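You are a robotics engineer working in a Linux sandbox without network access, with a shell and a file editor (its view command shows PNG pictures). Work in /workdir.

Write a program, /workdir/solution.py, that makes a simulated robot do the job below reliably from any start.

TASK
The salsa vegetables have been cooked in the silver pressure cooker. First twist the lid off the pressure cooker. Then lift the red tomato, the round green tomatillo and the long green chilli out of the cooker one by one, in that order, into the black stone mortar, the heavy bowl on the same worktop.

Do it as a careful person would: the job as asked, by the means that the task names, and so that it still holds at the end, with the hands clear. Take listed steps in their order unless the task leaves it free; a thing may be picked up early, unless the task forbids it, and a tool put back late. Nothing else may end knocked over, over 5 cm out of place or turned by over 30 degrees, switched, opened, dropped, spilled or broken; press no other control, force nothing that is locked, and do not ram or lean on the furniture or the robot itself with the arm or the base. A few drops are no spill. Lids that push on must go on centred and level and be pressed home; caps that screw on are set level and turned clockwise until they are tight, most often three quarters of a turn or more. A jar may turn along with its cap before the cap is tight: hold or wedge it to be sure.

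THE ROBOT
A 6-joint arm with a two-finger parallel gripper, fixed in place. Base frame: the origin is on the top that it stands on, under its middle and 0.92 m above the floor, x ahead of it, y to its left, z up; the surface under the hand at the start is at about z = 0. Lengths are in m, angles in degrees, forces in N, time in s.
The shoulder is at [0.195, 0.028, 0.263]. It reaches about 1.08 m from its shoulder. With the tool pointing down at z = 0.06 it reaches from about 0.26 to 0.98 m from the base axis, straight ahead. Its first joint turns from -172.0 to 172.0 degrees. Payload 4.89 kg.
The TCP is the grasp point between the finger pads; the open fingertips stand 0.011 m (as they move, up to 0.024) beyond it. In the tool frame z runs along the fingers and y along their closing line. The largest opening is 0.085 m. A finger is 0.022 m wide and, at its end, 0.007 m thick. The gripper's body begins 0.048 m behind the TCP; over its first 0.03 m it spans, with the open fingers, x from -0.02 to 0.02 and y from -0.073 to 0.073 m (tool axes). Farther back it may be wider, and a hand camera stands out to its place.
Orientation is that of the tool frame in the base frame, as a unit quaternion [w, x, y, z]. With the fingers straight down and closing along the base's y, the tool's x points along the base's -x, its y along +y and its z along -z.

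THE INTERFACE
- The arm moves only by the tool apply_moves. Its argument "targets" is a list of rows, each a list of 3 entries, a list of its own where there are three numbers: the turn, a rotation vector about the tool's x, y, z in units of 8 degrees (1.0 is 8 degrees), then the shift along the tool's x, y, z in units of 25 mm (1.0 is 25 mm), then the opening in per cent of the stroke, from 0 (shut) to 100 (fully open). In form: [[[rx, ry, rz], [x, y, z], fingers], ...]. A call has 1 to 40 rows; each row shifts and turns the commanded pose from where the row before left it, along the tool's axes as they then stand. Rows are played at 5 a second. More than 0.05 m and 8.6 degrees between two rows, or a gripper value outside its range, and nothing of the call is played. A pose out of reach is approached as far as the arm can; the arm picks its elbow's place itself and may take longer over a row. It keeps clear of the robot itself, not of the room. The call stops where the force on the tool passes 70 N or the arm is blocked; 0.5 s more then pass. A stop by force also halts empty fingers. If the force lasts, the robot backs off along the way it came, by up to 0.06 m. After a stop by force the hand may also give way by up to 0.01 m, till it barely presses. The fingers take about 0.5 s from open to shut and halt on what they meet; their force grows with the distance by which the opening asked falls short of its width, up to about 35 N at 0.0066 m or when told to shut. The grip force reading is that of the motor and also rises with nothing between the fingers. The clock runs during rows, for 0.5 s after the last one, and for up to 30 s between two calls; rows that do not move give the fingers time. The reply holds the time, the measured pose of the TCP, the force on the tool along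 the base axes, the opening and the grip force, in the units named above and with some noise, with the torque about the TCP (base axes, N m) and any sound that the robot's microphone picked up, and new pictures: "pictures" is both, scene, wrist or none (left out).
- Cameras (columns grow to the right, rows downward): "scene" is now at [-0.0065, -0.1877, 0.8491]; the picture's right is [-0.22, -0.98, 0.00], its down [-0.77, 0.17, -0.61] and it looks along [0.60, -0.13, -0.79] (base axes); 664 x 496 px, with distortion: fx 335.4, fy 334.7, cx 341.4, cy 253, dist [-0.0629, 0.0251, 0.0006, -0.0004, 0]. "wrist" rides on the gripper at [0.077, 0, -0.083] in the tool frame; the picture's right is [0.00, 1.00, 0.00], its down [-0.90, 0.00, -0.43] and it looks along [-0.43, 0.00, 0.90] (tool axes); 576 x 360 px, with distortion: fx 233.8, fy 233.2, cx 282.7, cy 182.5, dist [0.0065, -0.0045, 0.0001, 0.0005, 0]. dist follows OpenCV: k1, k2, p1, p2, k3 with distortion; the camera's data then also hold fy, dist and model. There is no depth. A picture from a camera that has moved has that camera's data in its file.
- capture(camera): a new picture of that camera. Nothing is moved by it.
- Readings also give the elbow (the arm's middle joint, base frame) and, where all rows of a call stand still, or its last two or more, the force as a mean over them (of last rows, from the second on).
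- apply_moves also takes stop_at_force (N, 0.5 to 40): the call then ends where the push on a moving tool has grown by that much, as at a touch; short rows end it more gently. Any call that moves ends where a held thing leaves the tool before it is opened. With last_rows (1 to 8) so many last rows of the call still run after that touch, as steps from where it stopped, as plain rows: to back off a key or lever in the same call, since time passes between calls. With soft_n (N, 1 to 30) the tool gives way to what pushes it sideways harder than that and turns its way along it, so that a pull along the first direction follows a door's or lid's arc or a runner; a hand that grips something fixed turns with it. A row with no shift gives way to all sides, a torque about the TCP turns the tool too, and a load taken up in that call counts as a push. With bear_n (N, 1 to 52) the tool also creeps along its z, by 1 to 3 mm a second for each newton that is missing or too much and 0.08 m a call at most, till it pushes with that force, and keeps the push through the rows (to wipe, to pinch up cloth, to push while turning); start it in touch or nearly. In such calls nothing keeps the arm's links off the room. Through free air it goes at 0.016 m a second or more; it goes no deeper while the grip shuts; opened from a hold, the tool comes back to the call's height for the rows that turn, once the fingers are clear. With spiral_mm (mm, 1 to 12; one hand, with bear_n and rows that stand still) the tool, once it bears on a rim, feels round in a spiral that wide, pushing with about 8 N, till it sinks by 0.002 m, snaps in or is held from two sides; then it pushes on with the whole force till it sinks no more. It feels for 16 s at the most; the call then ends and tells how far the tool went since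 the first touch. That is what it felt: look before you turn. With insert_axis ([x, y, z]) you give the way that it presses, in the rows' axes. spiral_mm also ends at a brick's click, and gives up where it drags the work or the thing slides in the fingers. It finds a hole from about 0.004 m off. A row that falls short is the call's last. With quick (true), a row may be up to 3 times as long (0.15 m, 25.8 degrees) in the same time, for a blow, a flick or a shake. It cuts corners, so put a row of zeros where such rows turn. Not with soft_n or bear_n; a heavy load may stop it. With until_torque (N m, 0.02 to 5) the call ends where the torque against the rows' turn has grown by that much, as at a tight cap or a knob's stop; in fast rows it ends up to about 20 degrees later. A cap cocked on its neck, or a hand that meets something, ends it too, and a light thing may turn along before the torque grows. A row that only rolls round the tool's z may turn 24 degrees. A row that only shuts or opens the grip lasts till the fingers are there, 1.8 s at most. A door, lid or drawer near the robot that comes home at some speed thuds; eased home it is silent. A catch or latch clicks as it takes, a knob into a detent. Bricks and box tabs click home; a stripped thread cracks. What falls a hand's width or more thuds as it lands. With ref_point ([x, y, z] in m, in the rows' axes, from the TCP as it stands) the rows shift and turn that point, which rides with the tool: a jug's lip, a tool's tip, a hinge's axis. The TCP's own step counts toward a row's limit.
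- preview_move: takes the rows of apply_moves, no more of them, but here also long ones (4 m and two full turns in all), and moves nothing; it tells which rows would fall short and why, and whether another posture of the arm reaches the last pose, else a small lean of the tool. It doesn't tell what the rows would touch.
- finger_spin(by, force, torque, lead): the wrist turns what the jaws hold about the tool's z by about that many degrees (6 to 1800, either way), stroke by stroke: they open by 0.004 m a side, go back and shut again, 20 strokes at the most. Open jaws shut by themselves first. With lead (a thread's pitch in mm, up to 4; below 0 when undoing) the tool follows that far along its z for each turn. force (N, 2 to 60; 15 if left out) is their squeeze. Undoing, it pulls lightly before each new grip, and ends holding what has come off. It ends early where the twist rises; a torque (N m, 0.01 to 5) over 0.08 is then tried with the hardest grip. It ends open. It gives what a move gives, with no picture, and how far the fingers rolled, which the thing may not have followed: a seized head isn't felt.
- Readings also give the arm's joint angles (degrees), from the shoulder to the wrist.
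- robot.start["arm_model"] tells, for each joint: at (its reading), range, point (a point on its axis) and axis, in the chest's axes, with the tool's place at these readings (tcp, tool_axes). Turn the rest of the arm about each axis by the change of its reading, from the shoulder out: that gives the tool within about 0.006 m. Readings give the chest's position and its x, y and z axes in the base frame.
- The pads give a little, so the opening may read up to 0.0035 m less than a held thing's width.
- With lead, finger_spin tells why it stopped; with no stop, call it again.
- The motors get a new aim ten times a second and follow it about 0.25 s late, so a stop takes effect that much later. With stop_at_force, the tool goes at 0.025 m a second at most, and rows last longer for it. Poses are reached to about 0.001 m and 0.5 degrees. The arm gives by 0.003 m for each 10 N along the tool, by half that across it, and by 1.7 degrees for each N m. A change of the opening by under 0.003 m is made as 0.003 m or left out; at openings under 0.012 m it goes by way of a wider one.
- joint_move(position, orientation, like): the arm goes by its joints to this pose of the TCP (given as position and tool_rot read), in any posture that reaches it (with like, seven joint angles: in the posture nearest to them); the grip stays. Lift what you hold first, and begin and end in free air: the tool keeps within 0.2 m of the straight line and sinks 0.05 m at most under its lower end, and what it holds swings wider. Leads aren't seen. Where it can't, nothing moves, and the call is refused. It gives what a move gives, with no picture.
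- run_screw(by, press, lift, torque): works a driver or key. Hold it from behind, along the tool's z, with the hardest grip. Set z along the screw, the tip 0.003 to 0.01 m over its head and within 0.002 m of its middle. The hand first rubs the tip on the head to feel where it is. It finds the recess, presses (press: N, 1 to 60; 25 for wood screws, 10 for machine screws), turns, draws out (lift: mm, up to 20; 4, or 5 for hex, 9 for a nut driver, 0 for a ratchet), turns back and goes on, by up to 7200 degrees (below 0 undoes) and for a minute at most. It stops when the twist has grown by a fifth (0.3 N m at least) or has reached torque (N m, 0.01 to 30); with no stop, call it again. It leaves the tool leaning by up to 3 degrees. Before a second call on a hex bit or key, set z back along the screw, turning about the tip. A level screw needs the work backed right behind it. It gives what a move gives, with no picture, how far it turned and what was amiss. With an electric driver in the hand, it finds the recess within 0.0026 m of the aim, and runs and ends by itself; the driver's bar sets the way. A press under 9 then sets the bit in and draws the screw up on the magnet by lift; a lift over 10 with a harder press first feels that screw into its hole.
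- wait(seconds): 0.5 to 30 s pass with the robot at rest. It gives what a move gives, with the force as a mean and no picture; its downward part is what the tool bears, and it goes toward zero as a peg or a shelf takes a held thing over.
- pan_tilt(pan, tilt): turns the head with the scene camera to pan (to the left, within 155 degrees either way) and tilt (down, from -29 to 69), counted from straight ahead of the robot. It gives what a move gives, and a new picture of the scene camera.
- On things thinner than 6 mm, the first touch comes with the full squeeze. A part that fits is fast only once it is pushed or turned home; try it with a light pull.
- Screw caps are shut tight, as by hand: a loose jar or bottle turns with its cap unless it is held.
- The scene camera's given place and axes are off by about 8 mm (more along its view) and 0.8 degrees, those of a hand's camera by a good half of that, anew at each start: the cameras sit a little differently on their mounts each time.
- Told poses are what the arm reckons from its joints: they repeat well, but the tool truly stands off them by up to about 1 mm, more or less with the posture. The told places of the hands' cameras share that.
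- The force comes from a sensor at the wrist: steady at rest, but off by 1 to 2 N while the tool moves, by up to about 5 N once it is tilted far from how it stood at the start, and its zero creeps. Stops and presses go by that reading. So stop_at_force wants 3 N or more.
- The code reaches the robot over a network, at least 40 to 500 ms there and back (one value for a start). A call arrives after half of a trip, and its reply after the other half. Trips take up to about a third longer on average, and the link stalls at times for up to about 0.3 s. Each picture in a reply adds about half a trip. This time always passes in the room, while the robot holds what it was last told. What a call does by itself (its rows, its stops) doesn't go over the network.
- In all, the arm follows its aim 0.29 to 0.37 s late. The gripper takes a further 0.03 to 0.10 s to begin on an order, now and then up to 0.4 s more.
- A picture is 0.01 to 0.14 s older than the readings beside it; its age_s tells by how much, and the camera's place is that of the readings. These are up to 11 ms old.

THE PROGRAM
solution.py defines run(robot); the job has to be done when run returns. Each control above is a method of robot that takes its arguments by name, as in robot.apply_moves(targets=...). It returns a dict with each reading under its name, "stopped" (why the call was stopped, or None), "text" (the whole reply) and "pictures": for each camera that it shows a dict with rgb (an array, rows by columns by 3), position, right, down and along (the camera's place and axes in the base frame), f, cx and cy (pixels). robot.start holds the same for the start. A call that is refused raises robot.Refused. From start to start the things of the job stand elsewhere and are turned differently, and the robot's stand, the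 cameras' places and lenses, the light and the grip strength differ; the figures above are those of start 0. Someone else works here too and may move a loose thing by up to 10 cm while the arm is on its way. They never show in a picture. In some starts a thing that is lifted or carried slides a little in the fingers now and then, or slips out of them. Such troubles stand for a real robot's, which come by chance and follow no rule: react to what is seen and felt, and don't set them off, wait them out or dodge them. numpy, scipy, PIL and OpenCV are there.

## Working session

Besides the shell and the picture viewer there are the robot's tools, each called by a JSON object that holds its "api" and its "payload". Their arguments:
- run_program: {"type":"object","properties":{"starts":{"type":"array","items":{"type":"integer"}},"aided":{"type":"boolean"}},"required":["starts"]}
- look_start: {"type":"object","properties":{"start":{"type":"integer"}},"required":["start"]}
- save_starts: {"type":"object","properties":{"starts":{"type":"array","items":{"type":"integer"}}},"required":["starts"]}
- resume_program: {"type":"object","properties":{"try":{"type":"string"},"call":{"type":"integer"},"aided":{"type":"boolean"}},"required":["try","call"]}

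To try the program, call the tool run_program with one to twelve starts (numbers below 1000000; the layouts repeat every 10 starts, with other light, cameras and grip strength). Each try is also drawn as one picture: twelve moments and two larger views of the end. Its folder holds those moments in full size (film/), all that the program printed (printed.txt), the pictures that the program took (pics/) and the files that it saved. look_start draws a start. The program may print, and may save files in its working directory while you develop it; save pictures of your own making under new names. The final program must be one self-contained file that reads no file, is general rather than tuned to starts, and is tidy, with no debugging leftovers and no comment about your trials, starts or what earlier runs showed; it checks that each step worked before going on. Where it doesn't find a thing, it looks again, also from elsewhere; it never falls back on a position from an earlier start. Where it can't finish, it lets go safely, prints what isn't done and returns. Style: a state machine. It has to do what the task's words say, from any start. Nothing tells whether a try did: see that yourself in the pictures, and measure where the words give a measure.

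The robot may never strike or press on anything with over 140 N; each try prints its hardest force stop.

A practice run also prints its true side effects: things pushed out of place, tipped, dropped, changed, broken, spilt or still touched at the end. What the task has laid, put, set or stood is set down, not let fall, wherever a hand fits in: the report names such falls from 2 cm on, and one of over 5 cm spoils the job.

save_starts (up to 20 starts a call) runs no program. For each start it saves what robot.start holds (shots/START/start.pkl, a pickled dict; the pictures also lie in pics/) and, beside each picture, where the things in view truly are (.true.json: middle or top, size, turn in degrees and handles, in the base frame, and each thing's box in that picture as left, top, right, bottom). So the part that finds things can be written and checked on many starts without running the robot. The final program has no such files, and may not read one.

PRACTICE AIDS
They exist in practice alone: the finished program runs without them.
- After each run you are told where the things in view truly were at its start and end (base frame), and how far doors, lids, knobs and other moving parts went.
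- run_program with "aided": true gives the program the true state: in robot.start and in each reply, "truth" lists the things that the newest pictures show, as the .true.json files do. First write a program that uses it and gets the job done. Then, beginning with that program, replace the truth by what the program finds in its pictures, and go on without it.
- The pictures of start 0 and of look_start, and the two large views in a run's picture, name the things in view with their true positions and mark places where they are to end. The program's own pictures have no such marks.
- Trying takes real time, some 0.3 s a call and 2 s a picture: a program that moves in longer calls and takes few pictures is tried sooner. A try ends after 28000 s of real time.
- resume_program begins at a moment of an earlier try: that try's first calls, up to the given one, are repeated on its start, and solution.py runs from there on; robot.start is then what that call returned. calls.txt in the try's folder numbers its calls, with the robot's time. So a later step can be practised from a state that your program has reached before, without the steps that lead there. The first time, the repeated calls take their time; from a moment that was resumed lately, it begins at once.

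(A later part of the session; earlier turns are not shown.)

```bash
cd /workdir; cat src/40_plan.py; sed -n 1,260p src/30_find.py
```

```text
# ---------------------------------------------------------------- planning

LEANS = np.array([(pitch, roll) for pitch in range(-40, 41, 5) for roll in range(-24, 25, 3)])
LEANED_HANDS = np.array([hand_down(0.0, pitch, roll) for pitch, roll in LEANS])


@dataclass
class Grasp:
    position: np.ndarray
    rot: np.ndarray
    opening: float
    span: float
    merit: float


@dataclass
class Load:
    """A vegetable in the fingers: its middle in the tool frame, and how it is turned."""
    kind: Kind
    middle: np.ndarray
    by_ends: bool

    @property
    def spine(self):
        """Points along its axis in the tool frame."""
        axis = heading(90.0 * self.by_ends) * (self.kind.length - self.kind.width)
        return self.middle + np.outer([-0.5, 0.0, 0.5], axis)

    @property
    def outline(self):
        half = self.kind.width / 2
        return (self.spine[:, None] + box(-half, half, half, -half, half) * 0.8).reshape(-1, 3)

    def tcp_height(self, floor):
        return floor + self.kind.height / 2 + self.middle[2]


def plan_grasp(arm, kind, pieces, floor, obstacles, blocked):
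    """The grasp that best combines room for the hand, a deep hold and little lean, or None.

    Poses like those in which the hand was `blocked` before are avoided.
    """
    piece, options = pieces[kind], []
    obstacles = obstacles + [other.obstacle for other in pieces.values() if other is not piece]
    if kind.length == kind.width:
        ways = [(skew, kind.width, 0.0) for skew in range(0, 180, 15)]
    else:
        ways = [(skew, kind.width + 0.00025 * abs(skew), 0.0001 * abs(skew))
                for skew in (-30, -15, 0, 15, 30)]
        if kind.length + 0.012 < STROKE:
            ways.append((90, kind.length, 0.002))
    for skew, span, drawback in ways:
        opening = min(1.15 * span + 0.010, STROKE)
        points, closed = (hand_points(width) @ LEANED_HANDS.transpose(0, 2, 1)
                          for width in (opening, span * (1.0 - kind.bites[0])))
        lowest = piece.centre[2] + np.hstack([points, closed])[..., 2].min(axis=1)
        back = np.maximum((floor + 0.0005 - lowest) / -LEANED_HANDS[:, 2, 2],
                          fingertip_reach(span) - 0.014)
        shallow = np.maximum(0.010 - (fingertip_reach(span) - back), 0.0)
        for yaw in (piece.angle + skew, piece.angle + skew + 180.0):
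            spin = turn(yaw * UP)
            rots = spin @ LEANED_HANDS
            positions = piece.centre - back[:, None] * rots[:, :, 2]
            room = clearance(positions[:, None] + points @ spin.T, obstacles)
            merit = (np.minimum(room, 0.007) - 0.5 * shallow - drawback
                     - 0.00005 * np.abs(LEANS).sum(axis=1))
            for position, rot in blocked:
                angle = Rotation.from_matrix(rot.T @ rots).magnitude()
                merit -= 0.006 * np.exp(-(angle / 0.4) ** 2) * (apart(positions, position) < 0.03)
            options += [Grasp(positions[i], rots[i], opening, span, merit[i])
                        for i in np.flatnonzero(room > -0.004)]
    for grasp in sorted(options, key=lambda option: -option.merit)[:600]:
        if all(arm.reaches(level(grasp.position, z), grasp.rot)
               for z in (grasp.position[2], CARRY_Z)):
            return grasp
    return None


def plan_rake(arm, piece, cooker, opening):
    """Two poses astride a piece: with the outer finger by the pot's wall, and near its middle.

    The hand leans inwards at first, for its body is wider than its fingers.
    """
    outwards = bearing(piece.centre - cooker)

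    def pose(side, roll, radius):
        rot = hand_down(outwards + 90.0 * side, 10.0, roll * side)
        fingertip = rot @ [0.0, -side * (opening / 2 + 0.007), fingertip_reach(opening)]
        return level(cooker + radius * heading(outwards) - fingertip,
                     POT_FLOOR + 0.003 - (hand_points(opening) @ rot[2]).min()), rot

    for side in (1.0, -1.0):
        poses = pose(side, 28.0, POT_WALL[0][0] - 0.010), pose(side, 16.0, 0.042 + opening / 2)
        if all(arm.reaches(level(position, z), rot)
               for position, rot in poses for z in (position[2], CARRY_Z)):
            return poses
    raise Setback(f"the {piece.kind.name} is out of reach")


def plan_set_down(arm, load, mortar, others, blocked):
    """The pose nearest to the load's berth in which it gets low into the mortar untouched.

    Tall things may stand beyond the mortar, so the hand may jut out over the rim only on the
    robot's side. Spots where it was `blocked` before are avoided.
    """
    away = bearing(mortar)

    def beyond(points):
        return np.maximum(MORTAR_WALL[-1][0] + 0.004 - apart(points, mortar),
                          (mortar - points) @ heading(away) - 0.02)

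    obstacles = [vessel(mortar, MORTAR_WALL), beyond] + [other.obstacle for other in others]
    spots = Grid(mortar, 0.048, 0.005).flat
    spots = spots[apart(spots, mortar) < 0.048]
    berth = mortar + turn(away * UP) @ level(load.kind.berth)
    dislike = apart(spots, berth) + sum(0.1 * (apart(spots, spot) < 0.015) for spot, _ in blocked)
    hand = hand_points(min(arm.width + 0.010, STROKE))
    rots = [rot for rot in map(hand_down, away + np.arange(-80.0, 81.0, 10.0))
            if all(arm.reaches(level(mortar, z), rot) for z in (MORTAR_FLOOR, CARRY_Z))]
    if not rots:
        raise Setback("the mortar is out of reach")
    least, pose = np.inf, None
    for height in np.arange(0.003, 0.05, 0.005):
        for rot in rots:
            hopeful = dislike + height < least
            tcps = spots[hopeful, None] + (load.tcp_height(MORTAR_FLOOR) + height) * UP
            room = np.minimum(clearance(tcps + load.spine @ rot.T, obstacles) - load.kind.width / 2,
                              clearance(tcps + hand @ rot.T, obstacles))
            cost = dislike[hopeful] + height + np.interp(room, [-0.1, 0.0, 0.004], [2, 0.004, 0])
            if cost.min(initial=np.inf) < least:
                least, pose = cost.min(), (tcps[np.argmin(cost), 0], rot)
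    return pose


def plan_lid_rooms(arm, grid, bare, passable, cooker, direction):
    """Up to three places for the lid, as (place, handle direction), nearby and roomy ones first.

    The lid must land on `bare` worktop and cross only what is `passable` on its way.
    """
    def margin(inside, spots, angle):
        bar = spots[:, None] + np.outer(np.linspace(LID_RADIUS, HANDLE_END, 6), heading(angle))
        return np.minimum(inside(spots) - LID_RADIUS, inside(bar).min(axis=1) - HANDLE_WIDTH / 2)

    landing, crossing = grid.margin(bare), grid.margin(passable)
    spots = grid.flat[::4, ::4].reshape(-1, 3)
    spots = spots[(landing(spots) > LID_RADIUS)
                  & (apart(spots, cooker) > POT_RADIUS + LID_RADIUS + 0.05)]
    options, rooms = [], []
    for swing in range(-90, 91, 15):
        spare = np.min([margin(landing, spots, direction + swing)]
                       + [margin(crossing, cooker + k * (spots - cooker), direction + k * swing)
                          for k in np.arange(0.2, 1.0, 0.1)], axis=0)
        cost = apart(spots, cooker) + 0.001 * abs(swing) - 3.0 * np.minimum(spare, 0.06)
        options += [(cost[i], spots[i], direction + swing) for i in np.flatnonzero(spare > 0.025)]
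    for _, spot, angle in sorted(options, key=lambda option: option[0]):
        if (len(rooms) < 3 and all(apart(spot, other) > 0.07 for other, _ in rooms)
                and all(arm.reaches(level(spot, z), hand_down(angle)) for z in (0.04, TRAVEL_Z))):
            rooms.append((spot, angle))
    return rooms


def plan_route(grid, bare, start, goal):
    """Two corners that keep a load over bare worktop in case it falls, and this side of `goal`."""
    def cost(first, last):
        points = np.linspace(*np.broadcast_arrays(first, last), 24)
        risk = np.clip(1.0 - inside(points) / 0.06, 0.0, 1.0) + (apart(points, BASE) < 0.32)
        return np.linalg.norm(last - first, axis=-1) * (0.1 + risk.mean(axis=0))

    inside = grid.margin(bare)
    spots = grid.flat[::10, ::10].reshape(-1, 3)
    spots = spots[(inside(spots) > 0.03) & (apart(spots, BASE) < apart(goal, BASE) - 0.2)]
    if len(spots) == 0:
        return []
    total = cost(start, spots)[:, None] + cost(spots[:, None], spots) + cost(spots, goal)
    return spots[list(np.unravel_index(np.argmin(total), total.shape))]


def pinch_pose(cooker, pot_handle, gap, roll, back=0.0):
    """The hand astride both handles, which stand `gap` apart, and leaning by `roll`."""
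    angle = pot_handle + 0.6 * gap
    rot = hand_down(angle, roll=roll)
    between = cooker + PINCH_RADIUS * heading(angle) + (LID_HANDLE_Z + POT_HANDLE_Z) / 2 * UP
    return between + (0.003 - back) * rot[:, 2], rot


def pinched_gap(roll):
    """The angle between the handles once leaning jaws have lined them up along the fingers."""
    return np.degrees((LID_HANDLE_Z - POT_HANDLE_Z) * np.tan(np.radians(roll)) / PINCH_RADIUS)


# ---------------------------------------------------------------- finding things

class Grid:
    """A square of level sample points; axis 0 runs along x and axis 1 along y."""

    def __init__(self, centre, half, step):
        self.step = step
        ticks = np.arange(-round(half / step), round(half / step) + 1) * step
        self.flat = np.stack(np.meshgrid(centre[0] + ticks, centre[1] + ticks, [0.0],
                                         indexing="ij"), axis=-1)[:, :, 0]

    def at(self, z):
        return self.flat + z * UP

    def margin(self, mask):
        """A function that tells how far inside the `mask` points lie, below zero outside it."""
        mask = np.pad(mask, 1)
        cells = ndimage.distance_transform_edt(mask) - ndimage.distance_transform_edt(~mask)

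        def read(points):
            index = np.moveaxis((points - self.flat[0, 0])[..., :2] / self.step + 1.0, -1, 0)
            return ndimage.map_coordinates(cells, index, order=0, mode="nearest") * self.step
        return read


def mean_seen(values, axis=None, least=1):
    """The mean without the NaNs; NaN where fewer than `least` values are left."""
    count = np.isfinite(values).sum(axis=axis)
    return np.where(count >= least, np.nansum(values, axis=axis) / np.maximum(count, 1), np.nan)


def hue_and_depth(colour):
    """The hue and the depth of colours given as logarithms of red, green and blue."""
    red, green, blue = np.moveaxis(colour, -1, 0)
    warm, leafy = (red - blue) * np.sqrt(0.75), green - (red + blue) / 2
    return np.degrees(np.arctan2(warm, leafy)), np.hypot(warm, leafy)


def colourless(colour):
    """Whether a colour could be a grey, whatever the cast of the light and the camera."""
    return hue_and_depth(colour)[1] < 0.65


def edge_field(colour, stretch=1.0):
    """Edges as complex numbers: at most 1 in size, at twice the angle of the colour's slope."""
    along_rows, along_columns = np.gradient(colour, axis=(0, 1))
    edges = np.nan_to_num(((along_rows + 1j * along_columns) ** 2).sum(axis=2)) * stretch ** 2
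    return edges / (np.abs(edges) + 0.05 ** 2)


def circle_score(picture, grid, radius, z):
    """For each grid point, how well the edges round it follow a level circle (at most 1).

    Edges along the circle count for it and edges across it against, so that grain cancels out.
    """
    cells_per_pixel = (picture.at[2] - z) / picture.matrix[0, 0] / grid.step
    edges = edge_field(picture.sample(picture.colour, grid.at(z)), cells_per_pixel)
    size = int((radius + 0.007) / grid.step) + 1
    x, y = np.mgrid[-size:size + 1, -size:size + 1] * grid.step
    ring = np.exp(-0.5 * ((np.hypot(x, y) - radius) / 0.002) ** 2)
    ring = ring / ring.sum() * np.exp(2j * np.arctan2(y, x))
    return sum(cv2.filter2D(part(edges), -1, part(ring), borderType=cv2.BORDER_CONSTANT)
               for part in (np.real, np.imag))


def find_circle(picture, radius, z, least, looks_right, others):
    """The centre of the clearest level circle that `looks_right` and is none of the `others`."""
    coarse = Grid(picture.at, 0.55, 0.0025)
    score = circle_score(picture, coarse, radius, z)
    peaks = ((score == ndimage.maximum_filter(score, 25)) & (score > least)
             & (apart(coarse.flat, BASE) < REACH))
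    for other in others:
        if other is not None:
            peaks &= apart(coarse.flat, other) > 0.16
    for guess in coarse.flat[peaks][np.argsort(-score[peaks])]:
        if looks_right(guess):
            fine = Grid(guess, radius + 0.015, 0.001)
            near = apart(fine.flat, guess) < 0.006
            return fine.flat[near][np.argmax(circle_score(picture, fine, radius, z)[near])]
    return None


def find_lid(picture, mortar):
    """The lid where it sits on the pot: a colourless disc with a dark knob in its middle."""
    def looks_right(centre):
        knob = picture.ring_colour(centre, KNOB_TOP - 0.008, 0.0, 0.009)
        dome = picture.ring_colour(centre, LID_EDGE + 0.015, 0.035, 0.090)
        return dome.mean() - knob.mean() > 0.45 and colourless(dome)
    return find_circle(picture, LID_RADIUS, LID_EDGE, 0.3, looks_right, [mortar])


def find_open_pot(picture, mortar):
    """The thin rim of the open pot, round a mostly colourless inside."""
    def looks_right(centre):
        return colourless(picture.ring_colour(centre, POT_RIM, 0.03, 0.09))
    return find_circle(picture, POT_RADIUS - 0.0025, POT_RIM, 0.5, looks_right, [mortar])


def find_cooker(picture, mortar):
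    pot = find_open_pot(picture, mortar)
    return find_lid(picture, mortar) if pot is None else pot


def stone_colour(picture, mortar):
    return picture.ring_colour(mortar, MORTAR_RIM, 0.070, 0.096)


def find_mortar(picture, cooker, least=0.45):
    """A colourless disc that is darker than the worktop round it and is not the cooker."""
    def looks_right(centre):
        stone = stone_colour(picture, centre)
        around = picture.ring_colour(centre, MORTAR_RIM, 0.115, 0.170)
        return 0.1 < around.mean() - stone.mean() < 0.9 and colourless(stone)
    return find_circle(picture, MORTAR_RADIUS, MORTAR_RIM - 0.005, least, looks_right,
                       [cooker, find_open_pot(picture, None)])


def find_handle(pictures, centre, angles, first, last, lean=np.zeros(3)):
    """The angle and the contrast of the darkest bar that points away from `centre`."""
    def strip(picture, offsets):
        points = (heading(angles)[:, None, None] * np.arange(first, last, 0.003)[:, None, None]
                  + heading(angles + 90.0)[:, None, None] * offsets[:, None]) @ turn(lean).T
        values = picture.sample(picture.grey, centre + points.reshape(len(angles), -1, 3))
        return mean_seen(values, axis=1, least=values.shape[1] // 6)

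    beside = HANDLE_WIDTH / 2 + np.array([0.002, 0.004, 0.006, 0.008])
    upon = np.linspace(-0.45, 0.45, 11) * HANDLE_WIDTH
    contrast = np.mean([np.nan_to_num(strip(picture, np.r_[-beside, beside]) - strip(picture, upon))
                        for picture in pictures], axis=0)
    return float(angles[np.argmax(contrast)]), float(contrast.max())


def find_handles(picture, centre):
    """The directions of the lid's handle and of the pot's, which may be hidden under it."""
    upper, lower = level(centre, LID_HANDLE_Z), level(centre, POT_HANDLE_Z)
    rough, contrast = find_handle([picture], upper, np.arange(-180.0, 180.0), 0.068, 0.107)
    if contrast < 0.4:
        raise Setback("the lid's handle is not to be seen")
    lid, _ = find_handle([picture], upper, rough + np.arange(-4.0, 4.0, 0.2), 0.068, 0.24)
    bar = box(0.06, HANDLE_END, HANDLE_WIDTH / 2, -HANDLE_THICKNESS / 2, HANDLE_THICKNESS / 2)
    picture.hide(upper + bar @ turn(lid * UP).T, margin=1)
    pot, contrast = find_handle([picture], lower, lid - np.arange(0.0, 80.0, 0.2), 0.14, 0.24)
    return lid, pot if contrast > 0.5 else lid


def dark_spots(pictures, near, count):
    """The places in space round `near` at which all pictures best show a dark, knob-sized spot."""
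    grid = Grid(near, 0.28, 0.004)
    space = np.array([grid.at(z) for z in np.arange(0.035, 0.21, 0.004)])
    darkness = np.inf
    for picture in pictures:
        spots = (ndimage.gaussian_filter(picture.grey, 14.0)
                 - ndimage.gaussian_filter(picture.grey, 4.0))
        darkness = np.minimum(darkness, np.nan_to_num([picture.sample(spots, s) for s in space]))
    peaks = darkness == ndimage.maximum_filter(darkness, 9)
    return space[peaks][np.argsort(-darkness[peaks])[:count]]


def find_fallen_lid(pictures, near):
    """The top of the knob and the hand's orientation over it, however the lid lies face up.

    Each dark spot is tried as the knob, with the rim at every lean. The lid is where the rim
    follows edges, the knob stands on a bright dome and a dark handle points away from it.
    """
    def rings(knob, leans, radius, z):
        ring = radius * heading(np.arange(0.0, 360.0, 6.0)) + (z - KNOB_MIDDLE) * UP
        return knob + ring @ turn(leans).transpose(0, 2, 1)

    def rim_score(knob, leans):
        rims, along = rings(knob, leans, LID_RADIUS, LID_EDGE - 0.003), []
        for picture, edges in zip(pictures, fields):
            course = np.angle(np.gradient(picture.project(rims), axis=1) @ [1j, 1.0])
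            along.append(-(picture.sample(edges, rims) @ [1.0, 1j] * np.exp(-2j * course)).real)
        return np.nan_to_num(along).mean(axis=(0, 2))

    def dome_contrast(picture, knob, lean):
        dome, top = (np.nan_to_num(picture.sample(picture.grey, rings(knob, lean[None], *ring)))
                     for ring in ((0.045, LID_EDGE + 0.015), (0.008, KNOB_MIDDLE)))
        return np.clip(np.percentile(dome, 20) - np.median(top), -0.5, 0.8)

    fields = [ndimage.gaussian_filter(edge_field(picture.colour), 1.2) for picture in pictures]
    fields = [np.dstack([edges.real, edges.imag]).astype(np.float32) for edges in fields]
    leans = Grid(np.zeros(3), 80.0, 4.0).flat.reshape(-1, 3)
    leans = leans[np.linalg.norm(leans, axis=1) < 82.0]
    best, pose = 1.25, None
    for spot in dark_spots(pictures, near, 20):
        guess = np.r_[1000.0 * spot, leans[np.argmax(rim_score(spot, leans)), :2]]
        fit = minimize(lambda x: -rim_score(x[:3] / 1000.0, level(x[3:])[None])[0], guess,
                       method="Nelder-Mead",
                       options={"initial_simplex": guess + 3.0 * np.eye(6, 5, -1), "xatol": 0.3})
        knob, lean = fit.x[:3] / 1000.0, level(fit.x[3:])
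        axis = turn(lean) @ UP
        angle, bar = find_handle(pictures, knob + (LID_HANDLE_Z - KNOB_MIDDLE) * axis,
                                 np.arange(-180.0, 180.0, 2.0), 0.068, 0.18, lean)
        dome = np.mean([dome_contrast(picture, knob, lean) for picture in pictures])
        score = bar + dome - fit.fun
        if score > best:
            best = score
            pose = knob + (KNOB_TOP - KNOB_MIDDLE) * axis, turn(lean) @ hand_down(angle)
    return pose


def find_pieces(picture, white, centre, radius, floor):
    """The vegetables on a round patch at the height `floor`, as a dict by their kind."""
    grid = Grid(centre, radius, 0.001 if radius < 0.15 else 0.002)
    pieces = {}
    for kind in VEGETABLES:
        points = grid.at(floor + kind.height / 2)
        hue, depth = hue_and_depth(np.nan_to_num(picture.sample(picture.colour, points) - white))
        mask = ((hue > kind.hues[0]) & (hue < kind.hues[1]) & (depth > 0.25)
                & (apart(hit_level(picture.at, points - picture.at, floor), centre) < radius))
        mask = ndimage.binary_fill_holes(mask)
        brush = cv2.getStructuringElement(cv2.MORPH_ELLIPSE,
                                          (int(0.2 * kind.width / grid.step) * 2 + 1,) * 2)
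        labels, count = ndimage.label(ndimage.binary_opening(mask, brush))
        least_misfit = 0.45
        for label in range(1, count + 1):
            blob = points[labels == label]
            spread, axes = np.linalg.eigh(np.cov(blob[:, :2].T))
            misfit = np.abs(np.log(4.0 * np.sqrt(spread) / [kind.width, kind.length])).max()
            if misfit < least_misfit:
                least_misfit, angle, middle = misfit, bearing(axes[:, 1]), blob.mean(axis=0)
                along = (blob - middle) @ heading(angle)
                middle += (along.min() + along.max()) / 2 * heading(angle)
                pieces[kind] = Piece(kind, middle, angle)
    return pieces


def bare_worktop(grid, picture, others):
    """Where `picture` shows the worktop's colour, and the same grain as one of the `others`."""
    def smooth(values, size):
        return ndimage.gaussian_filter(values, size / grid.step)

    def grain(source):
        grey = source.sample(source.grey, grid.flat)
        seen = np.isfinite(grey)
        grey = np.where(seen, grey, mean_seen(grey))
        return (smooth(grey, 0.003) - smooth(grey, 0.010)) * seen

    own = grain(picture)
    alike = np.zeros(own.shape, bool)
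    for other in map(grain, others):
        energy = (smooth(own * own, 0.012) + 2e-4) * (smooth(other * other, 0.012) + 2e-4)
        alike |= smooth(own * other, 0.012) > 0.55 * np.sqrt(energy)
    if not alike.any():
        return alike
    colour = picture.sample(picture.colour, grid.flat)
    tint = hue_and_depth(colour - np.nanmedian(colour[alike], axis=0))[1]
    return alike & (smooth(np.nan_to_num(tint, nan=1.0), 0.004) < 0.35)
```

```bash
cd /workdir; printf 'def run(robot):\n    r=robot.wait(seconds=0.5)\n    print(r["width"], r["grip_force"])\n' > solution.py; grep -E "g 4[0-9]\.[0-9] " runs/080_start43/trace.txt | awk '$6<46 {print}' | cut -c1-150 | head -90; sed -n 80,90p runs/080_start43/calls.txt | cut -c1-200
```

```text
     #115 apply rows 2 g 45.2  244.3 [0.2409, -0.3201, 0.0312] [0.1, 0.5, -0.1] 0.0475 0.0 stopped in row 2: the held thing left the too 
     #118 apply rows 2 g 44.5  248.1 [0.2408, -0.3201, 0.0311] [0.0, 0.4, -0.3] 0.0444 0.0  
     #121 apply rows 2 g 43.3  251.6 [0.2409, -0.3201, 0.0311] [0.1, 0.6, -0.4] 0.0439 1.0  
     #124 apply rows 2 g 43.3  255.5 [0.2409, -0.3201, 0.0311] [0.2, 0.6, -0.1] 0.0439 0.6  
     #126 apply rows 4 g 43.3  258.1 [0.2504, -0.3216, 0.0595] [-0.2, 0.7, -0.5] 0.0437 0.0  
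     #127 apply rows 15 g 43.3  261.8 [0.2503, -0.3208, 0.2605] [0.3, 0.6, -0.4] 0.0437 0.1  
     #128 apply rows 4 g 43.3  263.4 [0.2507, -0.3209, 0.3304] [0.2, 0.4, -0.3] 0.0437 0.0  
     #155 apply rows 2 g 45.2  322.6 [0.2415, -0.3192, 0.032] [0.0, 0.8, 0.3] 0.0451 0.4  
     #158 apply rows 2 g 43.3  326.3 [0.2416, -0.3192, 0.0321] [0.6, 1.0, 0.6] 0.0444 2.5  
     #161 apply rows 2 g 43.3  330.2 [0.241, -0.3191, 0.0317] [0.0, 0.6, 0.1] 0.0439 0.0 stopped in row 2: the held thing left the too 
     #164 apply rows 2 g 43.3  333.9 [0.2411, -0.319, 0.0316] [0.2, 0.7, 0.2] 0.0439 0.0  
     #166 apply rows 4 g 43.3  336.5 [0.2519, -0.3195, 0.0596] [0.2, 0.6, -0.7] 0.0439 0.1  
     #167 apply rows 15 g 43.3  340.2 [0.2522, -0.3196, 0.2599] [0.1, 0.6, -0.6] 0.0439 0.2  
     #168 apply rows 4 g 43.3  341.8 [0.2521, -0.3197, 0.3297] [0.1, 0.6, -0.5] 0.0439 0.0  
     #194 apply rows 2 g 45.2  399.9 [0.2399, -0.3202, 0.0312] [0.0, 0.4, 0.2] 0.0451 0.2  
     #197 apply rows 2 g 43.3  403.6 [0.2398, -0.3202, 0.0312] [-0.1, 0.4, 0.1] 0.0432 0.0  
     #199 apply rows 4 g 43.3  406.2 [0.2496, -0.3207, 0.0596] [-0.1, 0.3, -0.3] 0.0432 0.1  
     #200 apply rows 15 g 43.3  409.9 [0.2497, -0.3219, 0.2604] [-0.2, 0.4, -0.1] 0.0432 0.0  
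     #201 apply rows 4 g 43.3  411.4 [0.2498, -0.3218, 0.3305] [0.1, 0.2, -0.3] 0.0432 0.0  
     #229 apply rows 2 g 45.2  471.7 [0.239, -0.3201, 0.0294] [-0.5, 0.4, -0.1] 0.0451 0.0  
     #232 apply rows 2 g 43.3  475.5 [0.239, -0.3201, 0.0294] [-0.1, 0.2, 0.1] 0.0432 0.0  
     #234 apply rows 17 g 43.3  480.6 [0.2385, -0.3196, 0.2591] [-0.6, 0.4, -0.5] 0.0432 0.0  
     #235 apply rows 4 g 43.3  482.2 [0.2386, -0.3194, 0.3295] [-0.3, 0.7, -0.9] 0.0432 0.0  
     #262 apply rows 2 g 45.2  541.5 [0.2412, -0.3196, 0.0318] [-0.1, 1.2, -0.3] 0.0451 0.2  
     #265 apply rows 2 g 43.3  545.2 [0.2412, -0.3196, 0.0318] [-0.1, 0.8, -0.2] 0.0432 0.0  
     #267 apply rows 4 g 43.3  547.8 [0.2522, -0.3197, 0.0597] [-0.4, 1.0, -0.9] 0.0432 0.1  
     #268 apply rows 15 g 43.3  551.5 [0.2521, -0.32, 0.2602] [-0.4, 0.7, -0.8] 0.0432 0.2  
     #269 apply rows 4 g 43.3  553.0 [0.2526, -0.3202, 0.3302] [-0.3, 0.5, -0.7] 0.0432 0.1  
     #297 apply rows 2 g 45.2  613.5 [0.2399, -0.3203, 0.0312] [-0.5, 0.6, -0.3] 0.0451 0.0  
     #300 apply rows 2 g 43.3  617.2 [0.2399, -0.3203, 0.0312] [-0.3, 0.6, -0.2] 0.0432 0.0  
     #302 apply rows 4 g 43.3  619.8 [0.2489, -0.321, 0.0593] [-0.4, 0.7, -0.9] 0.0432 0.0  
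     #303 apply rows 15 g 43.3  623.5 [0.2499, -0.3221, 0.2602] [-0.4, 0.9, -1.0] 0.0432 0.1  
     #304 apply rows 4 g 43.3  625.0 [0.25, -0.3223, 0.3305] [-0.5, 1.0, -0.6] 0.0432 0.0  
     #334 apply rows 2 g 45.2  687.5 [0.2397, -0.3209, 0.0305] [-0.3, 0.9, -0.8] 0.0451 0.0  
     #337 apply rows 2 g 43.3  691.3 [0.2396, -0.3208, 0.0304] [-0.4, 0.8, -0.9] 0.0432 0.1  
     #339 apply rows 5 g 43.3  694.0 [0.2493, -0.3219, 0.0588] [-0.1, 1.0, -1.4] 0.0432 0.1  
     #340 apply rows 15 g 43.3  697.8 [0.2492, -0.3217, 0.2595] [-0.7, 0.6, -1.1] 0.0432 0.2  
     #341 apply rows 4 g 43.3  699.3 [0.2487, -0.3215, 0.3295] [-0.6, 0.9, -0.9] 0.0432 0.0  
     #370 apply rows 2 g 45.2  760.7 [0.2402, -0.3204, 0.0304] [0.0, 0.8, 0.1] 0.0449 0.0  
     #373 apply rows 2 g 43.3  764.2 [0.2402, -0.3204, 0.0303] [0.1, 0.6, -0.1] 0.0439 0.0  
     #375 apply rows 5 g 43.3  767.0 [0.2499, -0.3216, 0.0588] [-0.4, 0.7, -0.9] 0.0439 0.2  
     #376 apply rows 15 g 43.3  770.7 [0.2498, -0.3223, 0.2602] [-0.1, 0.9, -0.9] 0.0439 0.0  
     #377 apply rows 4 g 43.3  772.3 [0.2494, -0.3225, 0.3298] [0.0, 0.8, -1.2] 0.0439 0.1  
     #405 apply rows 2 g 45.2  832.5 [0.2406, -0.3202, 0.0309] [-0.1, 1.0, 0.0] 0.0451 0.1  
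     #408 apply rows 2 g 43.3  836.2 [0.2406, -0.3202, 0.0308] [0.1, 0.9, -0.3] 0.0432 0.0  
     #410 apply rows 5 g 43.3  839.0 [0.2504, -0.3214, 0.0588] [-0.1, 0.8, -0.6] 0.0432 0.0  
     #411 apply rows 15 g 43.3  842.7 [0.2504, -0.3213, 0.2597] [-0.2, 0.8, -1.0] 0.0432 0.1  
     #412 apply rows 4 g 43.3  844.3 [0.2499, -0.3216, 0.3298] [0.1, 1.0, -0.6] 0.0432 0.0  
     #440 apply rows 2 g 45.2  904.2 [0.2397, -0.3205, 0.03] [-0.2, 1.0, 0.0] 0.0451 0.0  
     #443 apply rows 2 g 43.3  908.0 [0.2397, -0.3205, 0.03] [-0.1, 1.3, -0.2] 0.0432 0.1  
     #445 apply rows 4 g 43.3  910.5 [0.2489, -0.3213, 0.0585] [0.0, 1.1, -0.5] 0.0432 0.0  
     #446 apply rows 15 g 43.3  914.3 [0.249, -0.3213, 0.2592] [-0.3, 1.0, -0.7] 0.0432 0.1  
     #447 apply rows 4 g 43.3  915.8 [0.2492, -0.3211, 0.3292] [-0.1, 0.9, -0.9] 0.0432 0.1  
     #475 apply rows 2 g 45.2  976.0 [0.2391, -0.3198, 0.0305] [-0.1, 0.9, 0.0] 0.0451 0.2  
     #478 apply rows 2 g 43.3  979.5 [0.2391, -0.3197, 0.0305] [-0.2, 1.0, -0.1] 0.0432 0.0  
     #480 apply rows 4 g 43.3  982.1 [0.2483, -0.3199, 0.0592] [-0.1, 1.2, -0.6] 0.0432 0.2  
     #481 apply rows 15 g 43.3  985.9 [0.2488, -0.3206, 0.2597] [-0.4, 1.1, -1.0] 0.0432 0.1  
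     #482 apply rows 4 g 43.3  987.4 [0.249, -0.3208, 0.3299] [-0.5, 1.1, -0.6] 0.0432 0.2  
     #508 apply rows 2 g 45.2  1045.4 [0.24, -0.3208, 0.0305] [-0.2, 1.2, -0.4] 0.0451 0.0  
     #511 apply rows 2 g 43.3  1049.1 [0.24, -0.3208, 0.0304] [-0.3, 1.1, 0.0] 0.0432 0.0  
     #513 apply rows 5 g 43.3  1051.9 [0.2497, -0.3212, 0.0593] [-0.3, 1.1, -1.0] 0.0432 0.0  
     #514 apply rows 15 g 43.3  1055.6 [0.2499, -0.322, 0.2597] [-0.4, 1.1, -0.9] 0.0432 0.0  
     #515 apply rows 4 g 43.3  1057.2 [0.25, -0.3222, 0.3294] [-0.7, 1.3, -0.9] 0.0432 0.0  
     #545 apply rows 2 g 45.2  1120.4 [0.2407, -0.3205, 0.0315] [0.2, 1.0, -0.3] 0.0451 0.1  
     #548 apply rows 2 g 43.3  1124.1 [0.2407, -0.3205, 0.0315] [0.1, 1.1, -0.4] 0.0432 0.1  
80 171.1 s apply_moves
81 172.6 s apply_moves
82 173.6 s wait
83 175.4 s apply_moves
84 178.1 s apply_moves
85 182.0 s apply_moves
86 183.1 s wait
87 184.2 s apply_moves
88 185.4 s apply_moves
89 186.9 s apply_moves
90 192.3 s apply_moves
```

{"api": "resume_program", "payload": {"try": "080_start43", "call": 114, "aided": true}}

```text
start 43: the program ran to its end; ended at 244 s after 1 calls; force stops 0; side effects: none; picture: runs/081_start43/film.png
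truly, at the start (base frame, m): pressure cooker middle [0.534, -0.491, 0.075], turned 45.0 degrees; lava stone mortar middle [0.796, 0.118, 0.05], turned 139.0 degrees; stone pestle middle [0.629, 0.205, 0.052], turned 45.0 degrees; tortilla press lid middle [0.885, 0.009, 0.143], turned to 112.0 degrees (shut 0.0, open 112.0)
truly, at the end (base frame, m): pressure cooker middle [0.533, -0.489, 0.075], turned 40.0 degrees; plum tomato middle [0.238, -0.322, 0.023], turned 91.0 degrees; jalapeno chilli middle [0.514, -0.467, 0.019], turned 40.0 degrees
truly, parts that move: tortilla press lid turns from 0 (shut) to 112 (open) degrees: 112 at the start, 112 to 112 on the way, 112 at the end
0.0653 0.0
```

{"api": "resume_program", "payload": {"try": "080_start43", "call": 125, "aided": true}}

```text
start 43: the program ran to its end; ended at 258 s after 1 calls; force stops 0; side effects: plum tomato broken; plum tomato is still touched; picture: runs/082_start43/film.png
truly, at the start (base frame, m): pressure cooker middle [0.534, -0.491, 0.075], turned 45.0 degrees; lava stone mortar middle [0.796, 0.118, 0.05], turned 139.0 degrees; stone pestle middle [0.629, 0.205, 0.052], turned 45.0 degrees; tortilla press lid middle [0.885, 0.009, 0.143], turned to 112.0 degrees (shut 0.0, open 112.0)
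truly, at the end (base frame, m): pressure cooker middle [0.533, -0.489, 0.075], turned 40.0 degrees; plum tomato middle [0.238, -0.322, 0.023], turned 92.0 degrees; jalapeno chilli middle [0.514, -0.467, 0.019], turned 40.0 degrees
truly, parts that move: tortilla press lid turns from 0 (shut) to 112 (open) degrees: 112 at the start, 112 to 112 on the way, 112 at the end
0.0439 0.8
```

{"api": "resume_program", "payload": {"try": "080_start43", "call": 159, "aided": true}}

```text
start 43: the program ran to its end; ended at 328 s after 1 calls; force stops 0; side effects: plum tomato broken; plum tomato is still touched; picture: runs/083_start43/film.png
truly, at the start (base frame, m): pressure cooker middle [0.534, -0.491, 0.075], turned 45.0 degrees; lava stone mortar middle [0.796, 0.118, 0.05], turned 139.0 degrees; stone pestle middle [0.629, 0.205, 0.052], turned 45.0 degrees; tortilla press lid middle [0.885, 0.009, 0.143], turned to 112.0 degrees (shut 0.0, open 112.0)
truly, at the end (base frame, m): pressure cooker middle [0.533, -0.489, 0.075], turned 40.0 degrees; plum tomato middle [0.238, -0.322, 0.022], turned 94.0 degrees; tomatillo middle [0.488, -0.435, 0.026], turned 40.0 degrees; jalapeno chilli middle [0.514, -0.467, 0.019], turned 40.0 degrees
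truly, parts that move: tortilla press lid turns from 0 (shut) to 112 (open) degrees: 112 at the start, 112 to 112 on the way, 112 at the end
0.0444 2.3
```

{"api": "resume_program", "payload": {"try": "080_start43", "call": 165, "aided": true}}

```text
start 43: the program ran to its end; ended at 336 s after 1 calls; force stops 0; side effects: plum tomato broken; picture: runs/084_start43/film.png
truly, at the start (base frame, m): pressure cooker middle [0.534, -0.491, 0.075], turned 45.0 degrees; lava stone mortar middle [0.796, 0.118, 0.05], turned 139.0 degrees; stone pestle middle [0.629, 0.205, 0.052], turned 45.0 degrees; tortilla press lid middle [0.885, 0.009, 0.143], turned to 112.0 degrees (shut 0.0, open 112.0)
truly, at the end (base frame, m): pressure cooker middle [0.533, -0.489, 0.075], turned 40.0 degrees; plum tomato middle [0.238, -0.322, 0.022], turned 95.0 degrees; tomatillo middle [0.488, -0.435, 0.026], turned 40.0 degrees; jalapeno chilli middle [0.514, -0.467, 0.019], turned 40.0 degrees
truly, parts that move: tortilla press lid turns from 0 (shut) to 112 (open) degrees: 112 at the start, 112 to 112 on the way, 112 at the end
0.0439 0.0
```

```bash
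cd /workdir; cat work/exp_g3.py; cat work/t30.py; cat work/resume.py; cat work/fault.py
```

```text
def length(robot):
    rgb=robot.capture(camera='wrist')['pictures']['wrist']['rgb'].astype(np.float32)
    c=np.log(cv2.GaussianBlur(rgb,(0,0),0.7)+6); red=c[...,0]-c[...,1]
    sub=cv2.resize(red[190:330,170:400],None,fx=4,fy=4,interpolation=cv2.INTER_CUBIC)
    lab,n=ndimage.label(ndimage.binary_opening(sub>0.62,np.ones((9,9))))
    m=lab==lab[220,460]
    rows=np.sort(m[:330].sum(axis=1))[-30:]
    return rows.mean()/4
def run(robot):
    arm=Arm(robot)
    def rd(): return '%.1f/%.1f%s(%.1f)'%(arm.width*1e3,arm.squeeze,'*'*bool(arm.reading['stopped']),arm.force[2])

    def trial(*ws,rows=2):
        out=[]
        for w in ws:
            arm.set_fingers(w/1e3,rows=rows); out.append('%.1f:%s'%(w,rd()))
        arm.rest(); out.append(rd())
        print(*out)
    EXP(arm,trial)

import glob,re
for d in sorted(glob.glob('runs/*/trace.txt')):
    t=open(d).read().split('\n'); full=None
    for i,l in enumerate(t):
        if l.startswith('> lay_lid_down') and full is None: full=t[i-1].split()[-1]
        if "plan_grasp ('tomato'" in l:
            out=[]; on=False
            for m in t[i+1:i+30]:
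                if m.startswith('>'): break
                r=re.search(r'rows (\d+) g ([\d.]+) .*\] \[.*\] ([\d.]+) ([\d.]+) (.*)',m)
                if r and (on or float(r[2])<72):
                    on=True; out.append('%s:%.1f/%s%s'%(r[2],1e3*float(r[3]),r[4],'*' if 'left' in r[5] else ''))
                if len(out)>7: break
            print(d[5:-10],full,' '.join(out))

def RESUME(job,r):
    d='/workdir/runs/'+FROM
    job.eye.mount=_pk.load(open(d+'/mount.pkl','rb'))
    class A:
        def __init__(s,l):
            w,x,y,z=l['tool_rot']; s.position=np.array(l['position']); s.rot=Rotation.from_quat([x,y,z,w]).as_matrix(); s.width=l['width']
    job.wide_pictures=[Picture(l['pictures']['wrist'],A(l),job.eye.mount) for l in _pk.load(open(d+'/log.pkl','rb')) if l['tag']=='survey']
    for picture in job.wide_pictures:
        mortar=find_mortar(picture,None)
        if mortar is not None:
            stone=stone_colour(picture,mortar); job.mortar,job.white=mortar,stone-stone.mean()
    for picture in job.wide_pictures:
        if job.cooker is None: job.cooker=find_cooker(picture,job.mortar)
    job.map_worktop(); job.lid_off=True
    for k,v in SET.items(): setattr(job,k,v)
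    job.survey=getattr(job,STATE)


def FAULT(job,r):
    """Let go of the lid and of vegetables part-way, to practise the recovery."""
    rng=np.random.default_rng(int(abs(r.start['position'][0]*1e4+r.start['pictures']['wrist']['f']*1e3))+SEED)
    arm=job.arm; carry=job.carry; done=set()
    def faulty(goal,rot=None,step=0.02):
        what='lid' if job.held is LID else job.held.kind.name
        d=apart(goal,arm.aim[0])
        if what in WHAT and what not in done and d>0.2 and rng.random()<WHAT[what]:
            poses=arm.line(goal,rot,step,spin=6.0)
            frac=rng.uniform(0.07,0.22)/d if what=='lid' else rng.uniform(0.05,0.95)
            k=max(1,int(frac*len(poses))); g=arm.grip
            rows=[]; p,R=arm.aim
            for i,(q,Q) in enumerate(poses[:k+3][:40]):
                rows.append([(Rotation.from_matrix(R.T@Q).as_rotvec(degrees=True)/8).tolist(),(R.T@(q-p)/0.025).tolist(),g if i<k else min(100,arm.width/0.00085+15)]); p,R=q,Q
            arm.reading=r.apply_moves(targets=rows); arm.aim=arm.position,arm.rot
            arm.grip=rows[-1][2]; arm.follow([arm.aim]*2); arm.grip=g; arm.follow([arm.aim]*3)
            print('FAULT',what,poses[k][0].round(3)); done.add(what)
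            job.check_hold()
        if d>0.2: done.add(what)
        return carry(goal,rot,step)
    job.carry=faulty
```

{"api": "resume_program", "payload": {"try": "080_start43", "call": 116, "aided": true}}

```text
start 43: the program ran to its end; ended at 246 s after 1 calls; force stops 0; side effects: plum tomato broken; plum tomato is still touched; picture: runs/085_start43/film.png
truly, at the start (base frame, m): pressure cooker middle [0.534, -0.491, 0.075], turned 45.0 degrees; lava stone mortar middle [0.796, 0.118, 0.05], turned 139.0 degrees; stone pestle middle [0.629, 0.205, 0.052], turned 45.0 degrees; tortilla press lid middle [0.885, 0.009, 0.143], turned to 112.0 degrees (shut 0.0, open 112.0)
truly, at the end (base frame, m): pressure cooker middle [0.533, -0.489, 0.075], turned 40.0 degrees; plum tomato middle [0.238, -0.322, 0.023], turned 92.0 degrees; jalapeno chilli middle [0.514, -0.467, 0.019], turned 40.0 degrees
truly, parts that move: tortilla press lid turns from 0 (shut) to 112 (open) degrees: 112 at the start, 112 to 112 on the way, 112 at the end
0.0444 0.0
```

{"api": "resume_program", "payload": {"try": "080_start43", "call": 119, "aided": true}}

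```text
start 43: the program ran to its end; ended at 250 s after 1 calls; force stops 0; side effects: plum tomato broken; plum tomato is still touched; picture: runs/086_start43/film.png
truly, at the start (base frame, m): pressure cooker middle [0.534, -0.491, 0.075], turned 45.0 degrees; lava stone mortar middle [0.796, 0.118, 0.05], turned 139.0 degrees; stone pestle middle [0.629, 0.205, 0.052], turned 45.0 degrees; tortilla press lid middle [0.885, 0.009, 0.143], turned to 112.0 degrees (shut 0.0, open 112.0)
truly, at the end (base frame, m): pressure cooker middle [0.533, -0.489, 0.075], turned 40.0 degrees; plum tomato middle [0.238, -0.322, 0.023], turned 92.0 degrees; jalapeno chilli middle [0.514, -0.467, 0.019], turned 40.0 degrees
truly, parts that move: tortilla press lid turns from 0 (shut) to 112 (open) degrees: 112 at the start, 112 to 112 on the way, 112 at the end
0.0444 0.2
```

{"api": "resume_program", "payload": {"try": "080_start43", "call": 122, "aided": true}}

```text
start 43: the program ran to its end; ended at 254 s after 1 calls; force stops 0; side effects: plum tomato broken; plum tomato is still touched; picture: runs/087_start43/film.png
truly, at the start (base frame, m): pressure cooker middle [0.534, -0.491, 0.075], turned 45.0 degrees; lava stone mortar middle [0.796, 0.118, 0.05], turned 139.0 degrees; stone pestle middle [0.629, 0.205, 0.052], turned 45.0 degrees; tortilla press lid middle [0.885, 0.009, 0.143], turned to 112.0 degrees (shut 0.0, open 112.0)
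truly, at the end (base frame, m): pressure cooker middle [0.533, -0.489, 0.075], turned 40.0 degrees; plum tomato middle [0.238, -0.322, 0.022], turned 92.0 degrees; jalapeno chilli middle [0.514, -0.467, 0.019], turned 40.0 degrees
truly, parts that move: tortilla press lid turns from 0 (shut) to 112 (open) degrees: 112 at the start, 112 to 112 on the way, 112 at the end
0.0439 1.1
```

```bash
cd /workdir; python3 work/t30.py | cut -c1-200
```

```text
048_start20 33.3 67.8:69.6/3.4 67.8:69.2/3.1
048_start21 29.9 67.8:69.7/3.3 67.8:69.7/2.5
048_start9 44.8 67.8:68.8/5.1 67.8:68.5/4.4
049_start20 32.6 66.3:68.4/5.2 66.3:68.4/4.8
049_start22 32.7 66.3:68.4/5.7 66.3:68.4/5.5
049_start23 31.6 66.2:68.8/5.1 66.2:68.4/4.4
049_start24 33.7 66.5:69.8/0.2 72.1:72.9/0.2 64.1:66.7/5.1 64.1:66.7/5.0
049_start25 32.8 66.4:68.9/5.3 66.4:68.3/4.1
049_start26 38.4 67.2:69.1/4.6 67.2:68.8/4.0
054_start0 34.9 66.6:67.9/2.4* 73.6:73.5/0.1 65.6:67.2/3.9 65.6:67.2/3.8
054_start1 31.7 66.2:68.4/5.3 66.2:68.4/4.5
054_start1 31.7 65.2:65.2/0.0 65.2:65.2/0.1 65.2:65.2/0.1 65.2:65.2/0.1 65.2:65.2/0.1 42.2:46.4/15.3 42.2:46.0/13.9
054_start5 29.5 65.9:68.4/6.3 65.9:68.4/4.6
054_start7 32.6 66.3:68.4/5.6 66.3:68.4/5.4
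054_start7 32.6 65.2:65.3/0.1 65.2:65.3/0.1 65.2:65.3/0.0 65.2:65.3/0.0 65.2:65.3/0.1 42.3:46.3/10.8 42.3:46.3/10.9
055_start11 28.9 65.9:66.8/2.2* 72.9:73.6/0.0 64.9:66.4/2.7* 64.9:66.4/2.9 64.9:66.4/2.7 79.2:79.2/0.1 79.2:79.2/0.1 64.9:65.3/0.1
055_start11 28.9 65.2:65.3/0.0 65.2:65.3/0.1 65.2:65.3/0.1 65.2:65.3/0.1 65.2:65.3/0.1 41.9:44.9/10.4 41.9:44.9/10.6 41.9:44.9/11.0
055_start2 28.0 65.9:68.6/5.5 65.9:68.6/4.7 65.9:68.6/4.8 81.3:81.9/0.0 81.3:81.9/0.1 65.9:65.9/0.0 62.7:62.8/0.0 59.5:60.1/0.0
055_start2 28.0 65.2:64.7/0.0 65.2:64.7/0.0 65.2:64.7/0.1 65.2:64.7/0.1 65.2:64.7/0.2 41.9:46.0/10.7 41.9:46.0/10.3 41.9:46.0/10.8
055_start3 37.4 67.1:68.8/4.5 67.1:68.8/3.8 67.1:68.0/2.2 80.8:80.9/0.1 80.8:80.9/0.0 67.1:67.6/0.1 63.9:63.6/0.1 60.7:60.8/0.0
055_start3 37.4 65.2:65.3/0.0 65.2:65.3/0.0 65.2:65.3/0.1 65.2:65.3/0.1 65.2:65.3/0.1 43.1:46.0/7.7 43.1:46.0/6.9 43.1:46.0/7.3
055_start6 38.2 67.1:68.9/4.8 67.1:68.9/4.2 67.1:68.9/4.0 81.7:82.4/0.1 81.7:82.4/0.0 67.1:67.2/0.1 63.9:64.5/0.0 60.7:61.3/0.0
055_start6 38.2 65.2:65.1/0.0 65.2:65.1/0.1 65.2:65.1/0.1 65.2:65.1/0.1 65.2:65.1/0.0 43.1:44.3/4.2 43.1:44.3/3.7 43.1:44.3/3.7
055_start8 29.6 65.9:68.6/4.6 65.9:68.3/4.7 65.9:68.3/4.4 81.0:81.5/0.0 81.0:81.5/0.0 65.9:65.5/0.0 62.7:62.8/0.1 59.5:59.7/0.1
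055_start8 29.6 
055_start8 29.6 
055_start8 29.6 
055_start8 29.6 
055_start8 29.6 
055_start8 29.6 
055_start8 29.6 
055_start8 29.6 
055_start8 29.6 
055_start8 29.6 
055_start8 29.6 
055_start8 29.6 
055_start8 29.6 
056_start8 None 
056_start8 None 
056_start8 None 
056_start8 None 
056_start8 None 
056_start8 None 
056_start8 None 
056_start8 None 
056_start8 None 
056_start8 None 
056_start8 None 
058_start8 None 
058_start8 None 
058_start8 None 67.8:69.4/3.1 67.8:69.4/2.3 67.8:69.4/2.7 67.8:69.4/2.1 67.8:69.4/3.1
060_start8 None 67.8:69.0/2.5 74.8:75.3/0.0 66.8:67.1/0.3 72.4:73.3/0.1 64.4:65.1/0.2* 70.0:70.6/0.1 62.0:64.0/3.8 62.0:64.0/3.4
061_start8 None 
061_start8 None 
061_start8 None 67.8:69.4/3.0 67.8:69.4/2.5 67.8:69.4/2.7 67.8:67.9/0.0* 64.6:65.1/0.0 61.4:61.2/0.0
061_start8 None 65.2:65.1/0.1 65.2:65.1/0.0 65.2:65.1/0.0 65.2:65.1/0.1 65.2:65.1/0.1 43.8:48.0/10.5 43.8:48.0/10.6 43.8:48.0/11.0
064_start8 None 67.8:68.3/0.9 73.4:73.3/0.1 65.4:66.7/3.5 65.4:66.7/2.4 65.4:66.7/2.1 65.4:66.7/2.3 65.4:66.7/2.8
065_start8 None 55.0:55.4/0.0 55.0:55.4/0.0 55.0:55.4/0.1 55.0:55.4/0.0 55.0:55.4/0.0 55.0:55.4/0.1 55.0:55.4/0.1 55.0:55.4/0.1
065_start8 None 67.8:68.3/0.1 73.4:73.3/0.2 65.4:66.3/2.5 72.4:73.3/0.0 64.4:65.5/1.8* 71.4:71.8/0.1 63.4:65.1/3.6 63.4:65.1/3.4
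066_start27 33.5 66.5:68.5/5.8 66.5:67.2/0.0* 63.3:63.4/0.1 60.1:60.2/0.1
066_start27 33.5 66.5:67.5/5.8 66.5:67.5/5.2 66.5:67.5/5.4 66.5:67.5/4.8 66.5:67.5/4.5
066_start28 29.2 65.9:68.6/5.0 65.9:68.3/4.8 65.9:68.3/4.6 65.9:68.3/4.8 65.9:68.3/4.6
066_start29 33.8 66.5:69.2/4.9 66.5:68.8/3.5 66.5:68.8/3.7 66.5:68.8/4.0 66.5:68.8/3.9
066_start32 39.0 67.3:68.0/0.9* 72.9:73.0/0.1 64.9:66.9/5.0 64.9:66.9/4.4 64.9:66.9/4.8 64.9:66.9/4.7 64.9:66.9/4.7
066_start34 36.6 67.0:68.0/2.4* 74.0:74.5/0.0 66.0:67.3/1.1* 71.6:71.8/0.1 63.6:65.0/3.4* 63.6:65.0/2.8 63.6:65.0/3.5 63.6:65.0/3.5
066_start40 31.0 66.0:68.4/5.9 66.0:68.4/5.2 66.0:68.4/5.0 66.0:68.4/5.5 66.0:68.4/5.4
080_start34 36.5 67.1:69.2/4.9 67.1:68.8/3.6 67.1:68.8/3.9 67.1:68.8/3.5 67.1:68.8/3.6
080_start41 32.9 66.6:68.0/3.0* 66.6:68.0/3.2 66.6:68.0/2.3 66.6:68.0/2.4 66.6:68.0/2.6
080_start42 41.8 67.8:69.7/3.2 67.8:69.1/3.0 67.8:69.1/2.6 67.8:69.1/3.0 67.8:69.1/3.1
080_start43 43.0 67.9:68.4/5.0 67.9:68.4/4.4 67.9:67.9/3.1 67.9:66.7/0.1* 64.7:63.6/0.1 61.5:60.7/0.1
080_start43 43.0 65.2:65.3/0.1 65.2:65.3/0.0 65.2:65.3/0.1 65.2:65.3/0.1 65.2:65.3/0.1 45.2:47.5/0.0* 52.5:52.3/0.0 44.5:44.4/0.0
080_start43 43.0 65.2:65.3/0.1 65.2:65.3/0.1 65.2:65.3/0.1 65.2:65.3/0.0 65.2:65.3/0.0 45.2:45.1/0.4 51.3:51.1/0.0 43.3:44.4/2.5
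080_start43 43.0 65.2:65.3/0.0 65.2:65.3/0.0 65.2:65.3/0.0 65.2:65.3/0.1 65.2:65.3/0.0 45.2:45.1/0.2 51.3:51.1/0.0 43.3:43.2/0.0
080_start43 43.0 65.2:65.3/0.0 65.2:65.3/0.1 65.2:65.3/0.0 65.2:65.3/0.1 65.2:65.3/0.1 45.2:45.1/0.0 51.3:51.1/0.1 43.3:43.2/0.0
080_start43 43.0 65.2:65.3/0.0 65.2:65.3/0.1 65.2:65.3/0.1 65.2:65.3/0.0 65.2:65.3/0.0 45.2:45.1/0.2 51.3:51.1/0.0 43.3:43.2/0.0
080_start43 43.0 65.2:65.3/0.1 65.2:65.3/0.2 65.2:65.3/0.1 65.2:65.3/0.1 65.2:65.3/0.2 45.2:45.1/0.0 51.3:51.1/0.1 43.3:43.2/0.0
080_start43 43.0 65.2:65.3/0.0 65.2:65.3/0.1 65.2:65.3/0.1 65.2:65.3/0.0 65.2:65.3/0.0 45.2:45.1/0.0 51.3:51.1/0.1 43.3:43.2/0.1
080_start43 43.0 65.2:66.0/0.1 65.2:66.0/0.0 65.2:66.0/0.2 65.2:66.0/0.0 65.2:66.0/0.1 45.2:44.9/0.0 51.3:52.1/0.0 43.3:43.9/0.0
080_start43 43.0 65.2:65.3/0.1 65.2:65.3/0.0 65.2:65.3/0.1 65.2:65.3/0.1 65.2:65.3/0.0 45.2:45.1/0.1 51.3:51.1/0.1 43.3:43.2/0.0
080_start43 43.0 65.2:65.3/0.0 65.2:65.3/0.1 65.2:65.3/0.1 65.2:65.3/0.1 65.2:65.3/0.1 65.2:65.3/0.0 45.2:45.1/0.0 51.3:51.1/0.0
080_start43 43.0 65.2:65.3/0.1 65.2:65.3/0.1 65.2:65.3/0.1 65.2:65.3/0.0 65.2:65.3/0.2 65.2:65.3/0.0 45.2:45.1/0.2 51.3:51.1/0.1
080_start43 43.0 65.2:65.3/0.0 65.2:65.3/0.1 65.2:65.3/0.1 65.2:65.3/0.1 65.2:65.3/0.0 45.2:45.1/0.0 51.3:51.1/0.0 43.3:43.2/0.0
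080_start43 43.0 65.2:65.3/0.0 65.2:65.3/0.1 65.2:65.3/0.1 65.2:65.3/0.0 65.2:65.3/0.1 45.2:45.1/0.1 51.3:51.1/0.1 43.3:43.2/0.1
080_start45 24.6 66.2:68.9/4.8 66.2:68.9/4.2 66.2:68.9/4.4 66.2:68.9/4.4 66.2:68.3/4.3
080_start46 41.6 67.7:68.8/2.6* 75.0:75.6/0.1 67.0:68.0/0.7* 74.3:74.9/0.1 66.3:67.7/2.6 66.3:67.7/2.7 66.3:67.7/2.4 66.3:67.7/1.8
080_start47 35.7 67.0:69.2/4.3 67.0:68.7/4.0 67.0:68.7/3.4 67.0:68.7/3.7 67.0:68.7/3.9
080_start48 28.4 66.2:67.7/2.2* 66.2:67.7/2.8 66.2:67.7/3.3 66.2:67.7/3.0 66.2:67.7/2.1
080_start49 31.4 66.4:68.9/4.1 66.4:68.9/3.7 66.4:68.9/3.7 66.4:68.9/3.8 66.4:68.9/4.0
080_start50 31.0 66.3:68.9/5.2 66.3:68.3/4.8 66.3:68.3/4.4 66.3:68.3/4.6 66.3:68.3/5.0
080_start51 34.9 66.9:69.3/4.2 66.9:68.7/3.4 66.9:68.7/3.9 66.9:68.7/3.8 66.9:68.7/3.4
080_start53 43.8 67.9:69.1/2.7 67.9:69.1/2.3 67.9:69.1/2.5 67.9:69.1/2.3 67.9:69.1/2.2
```

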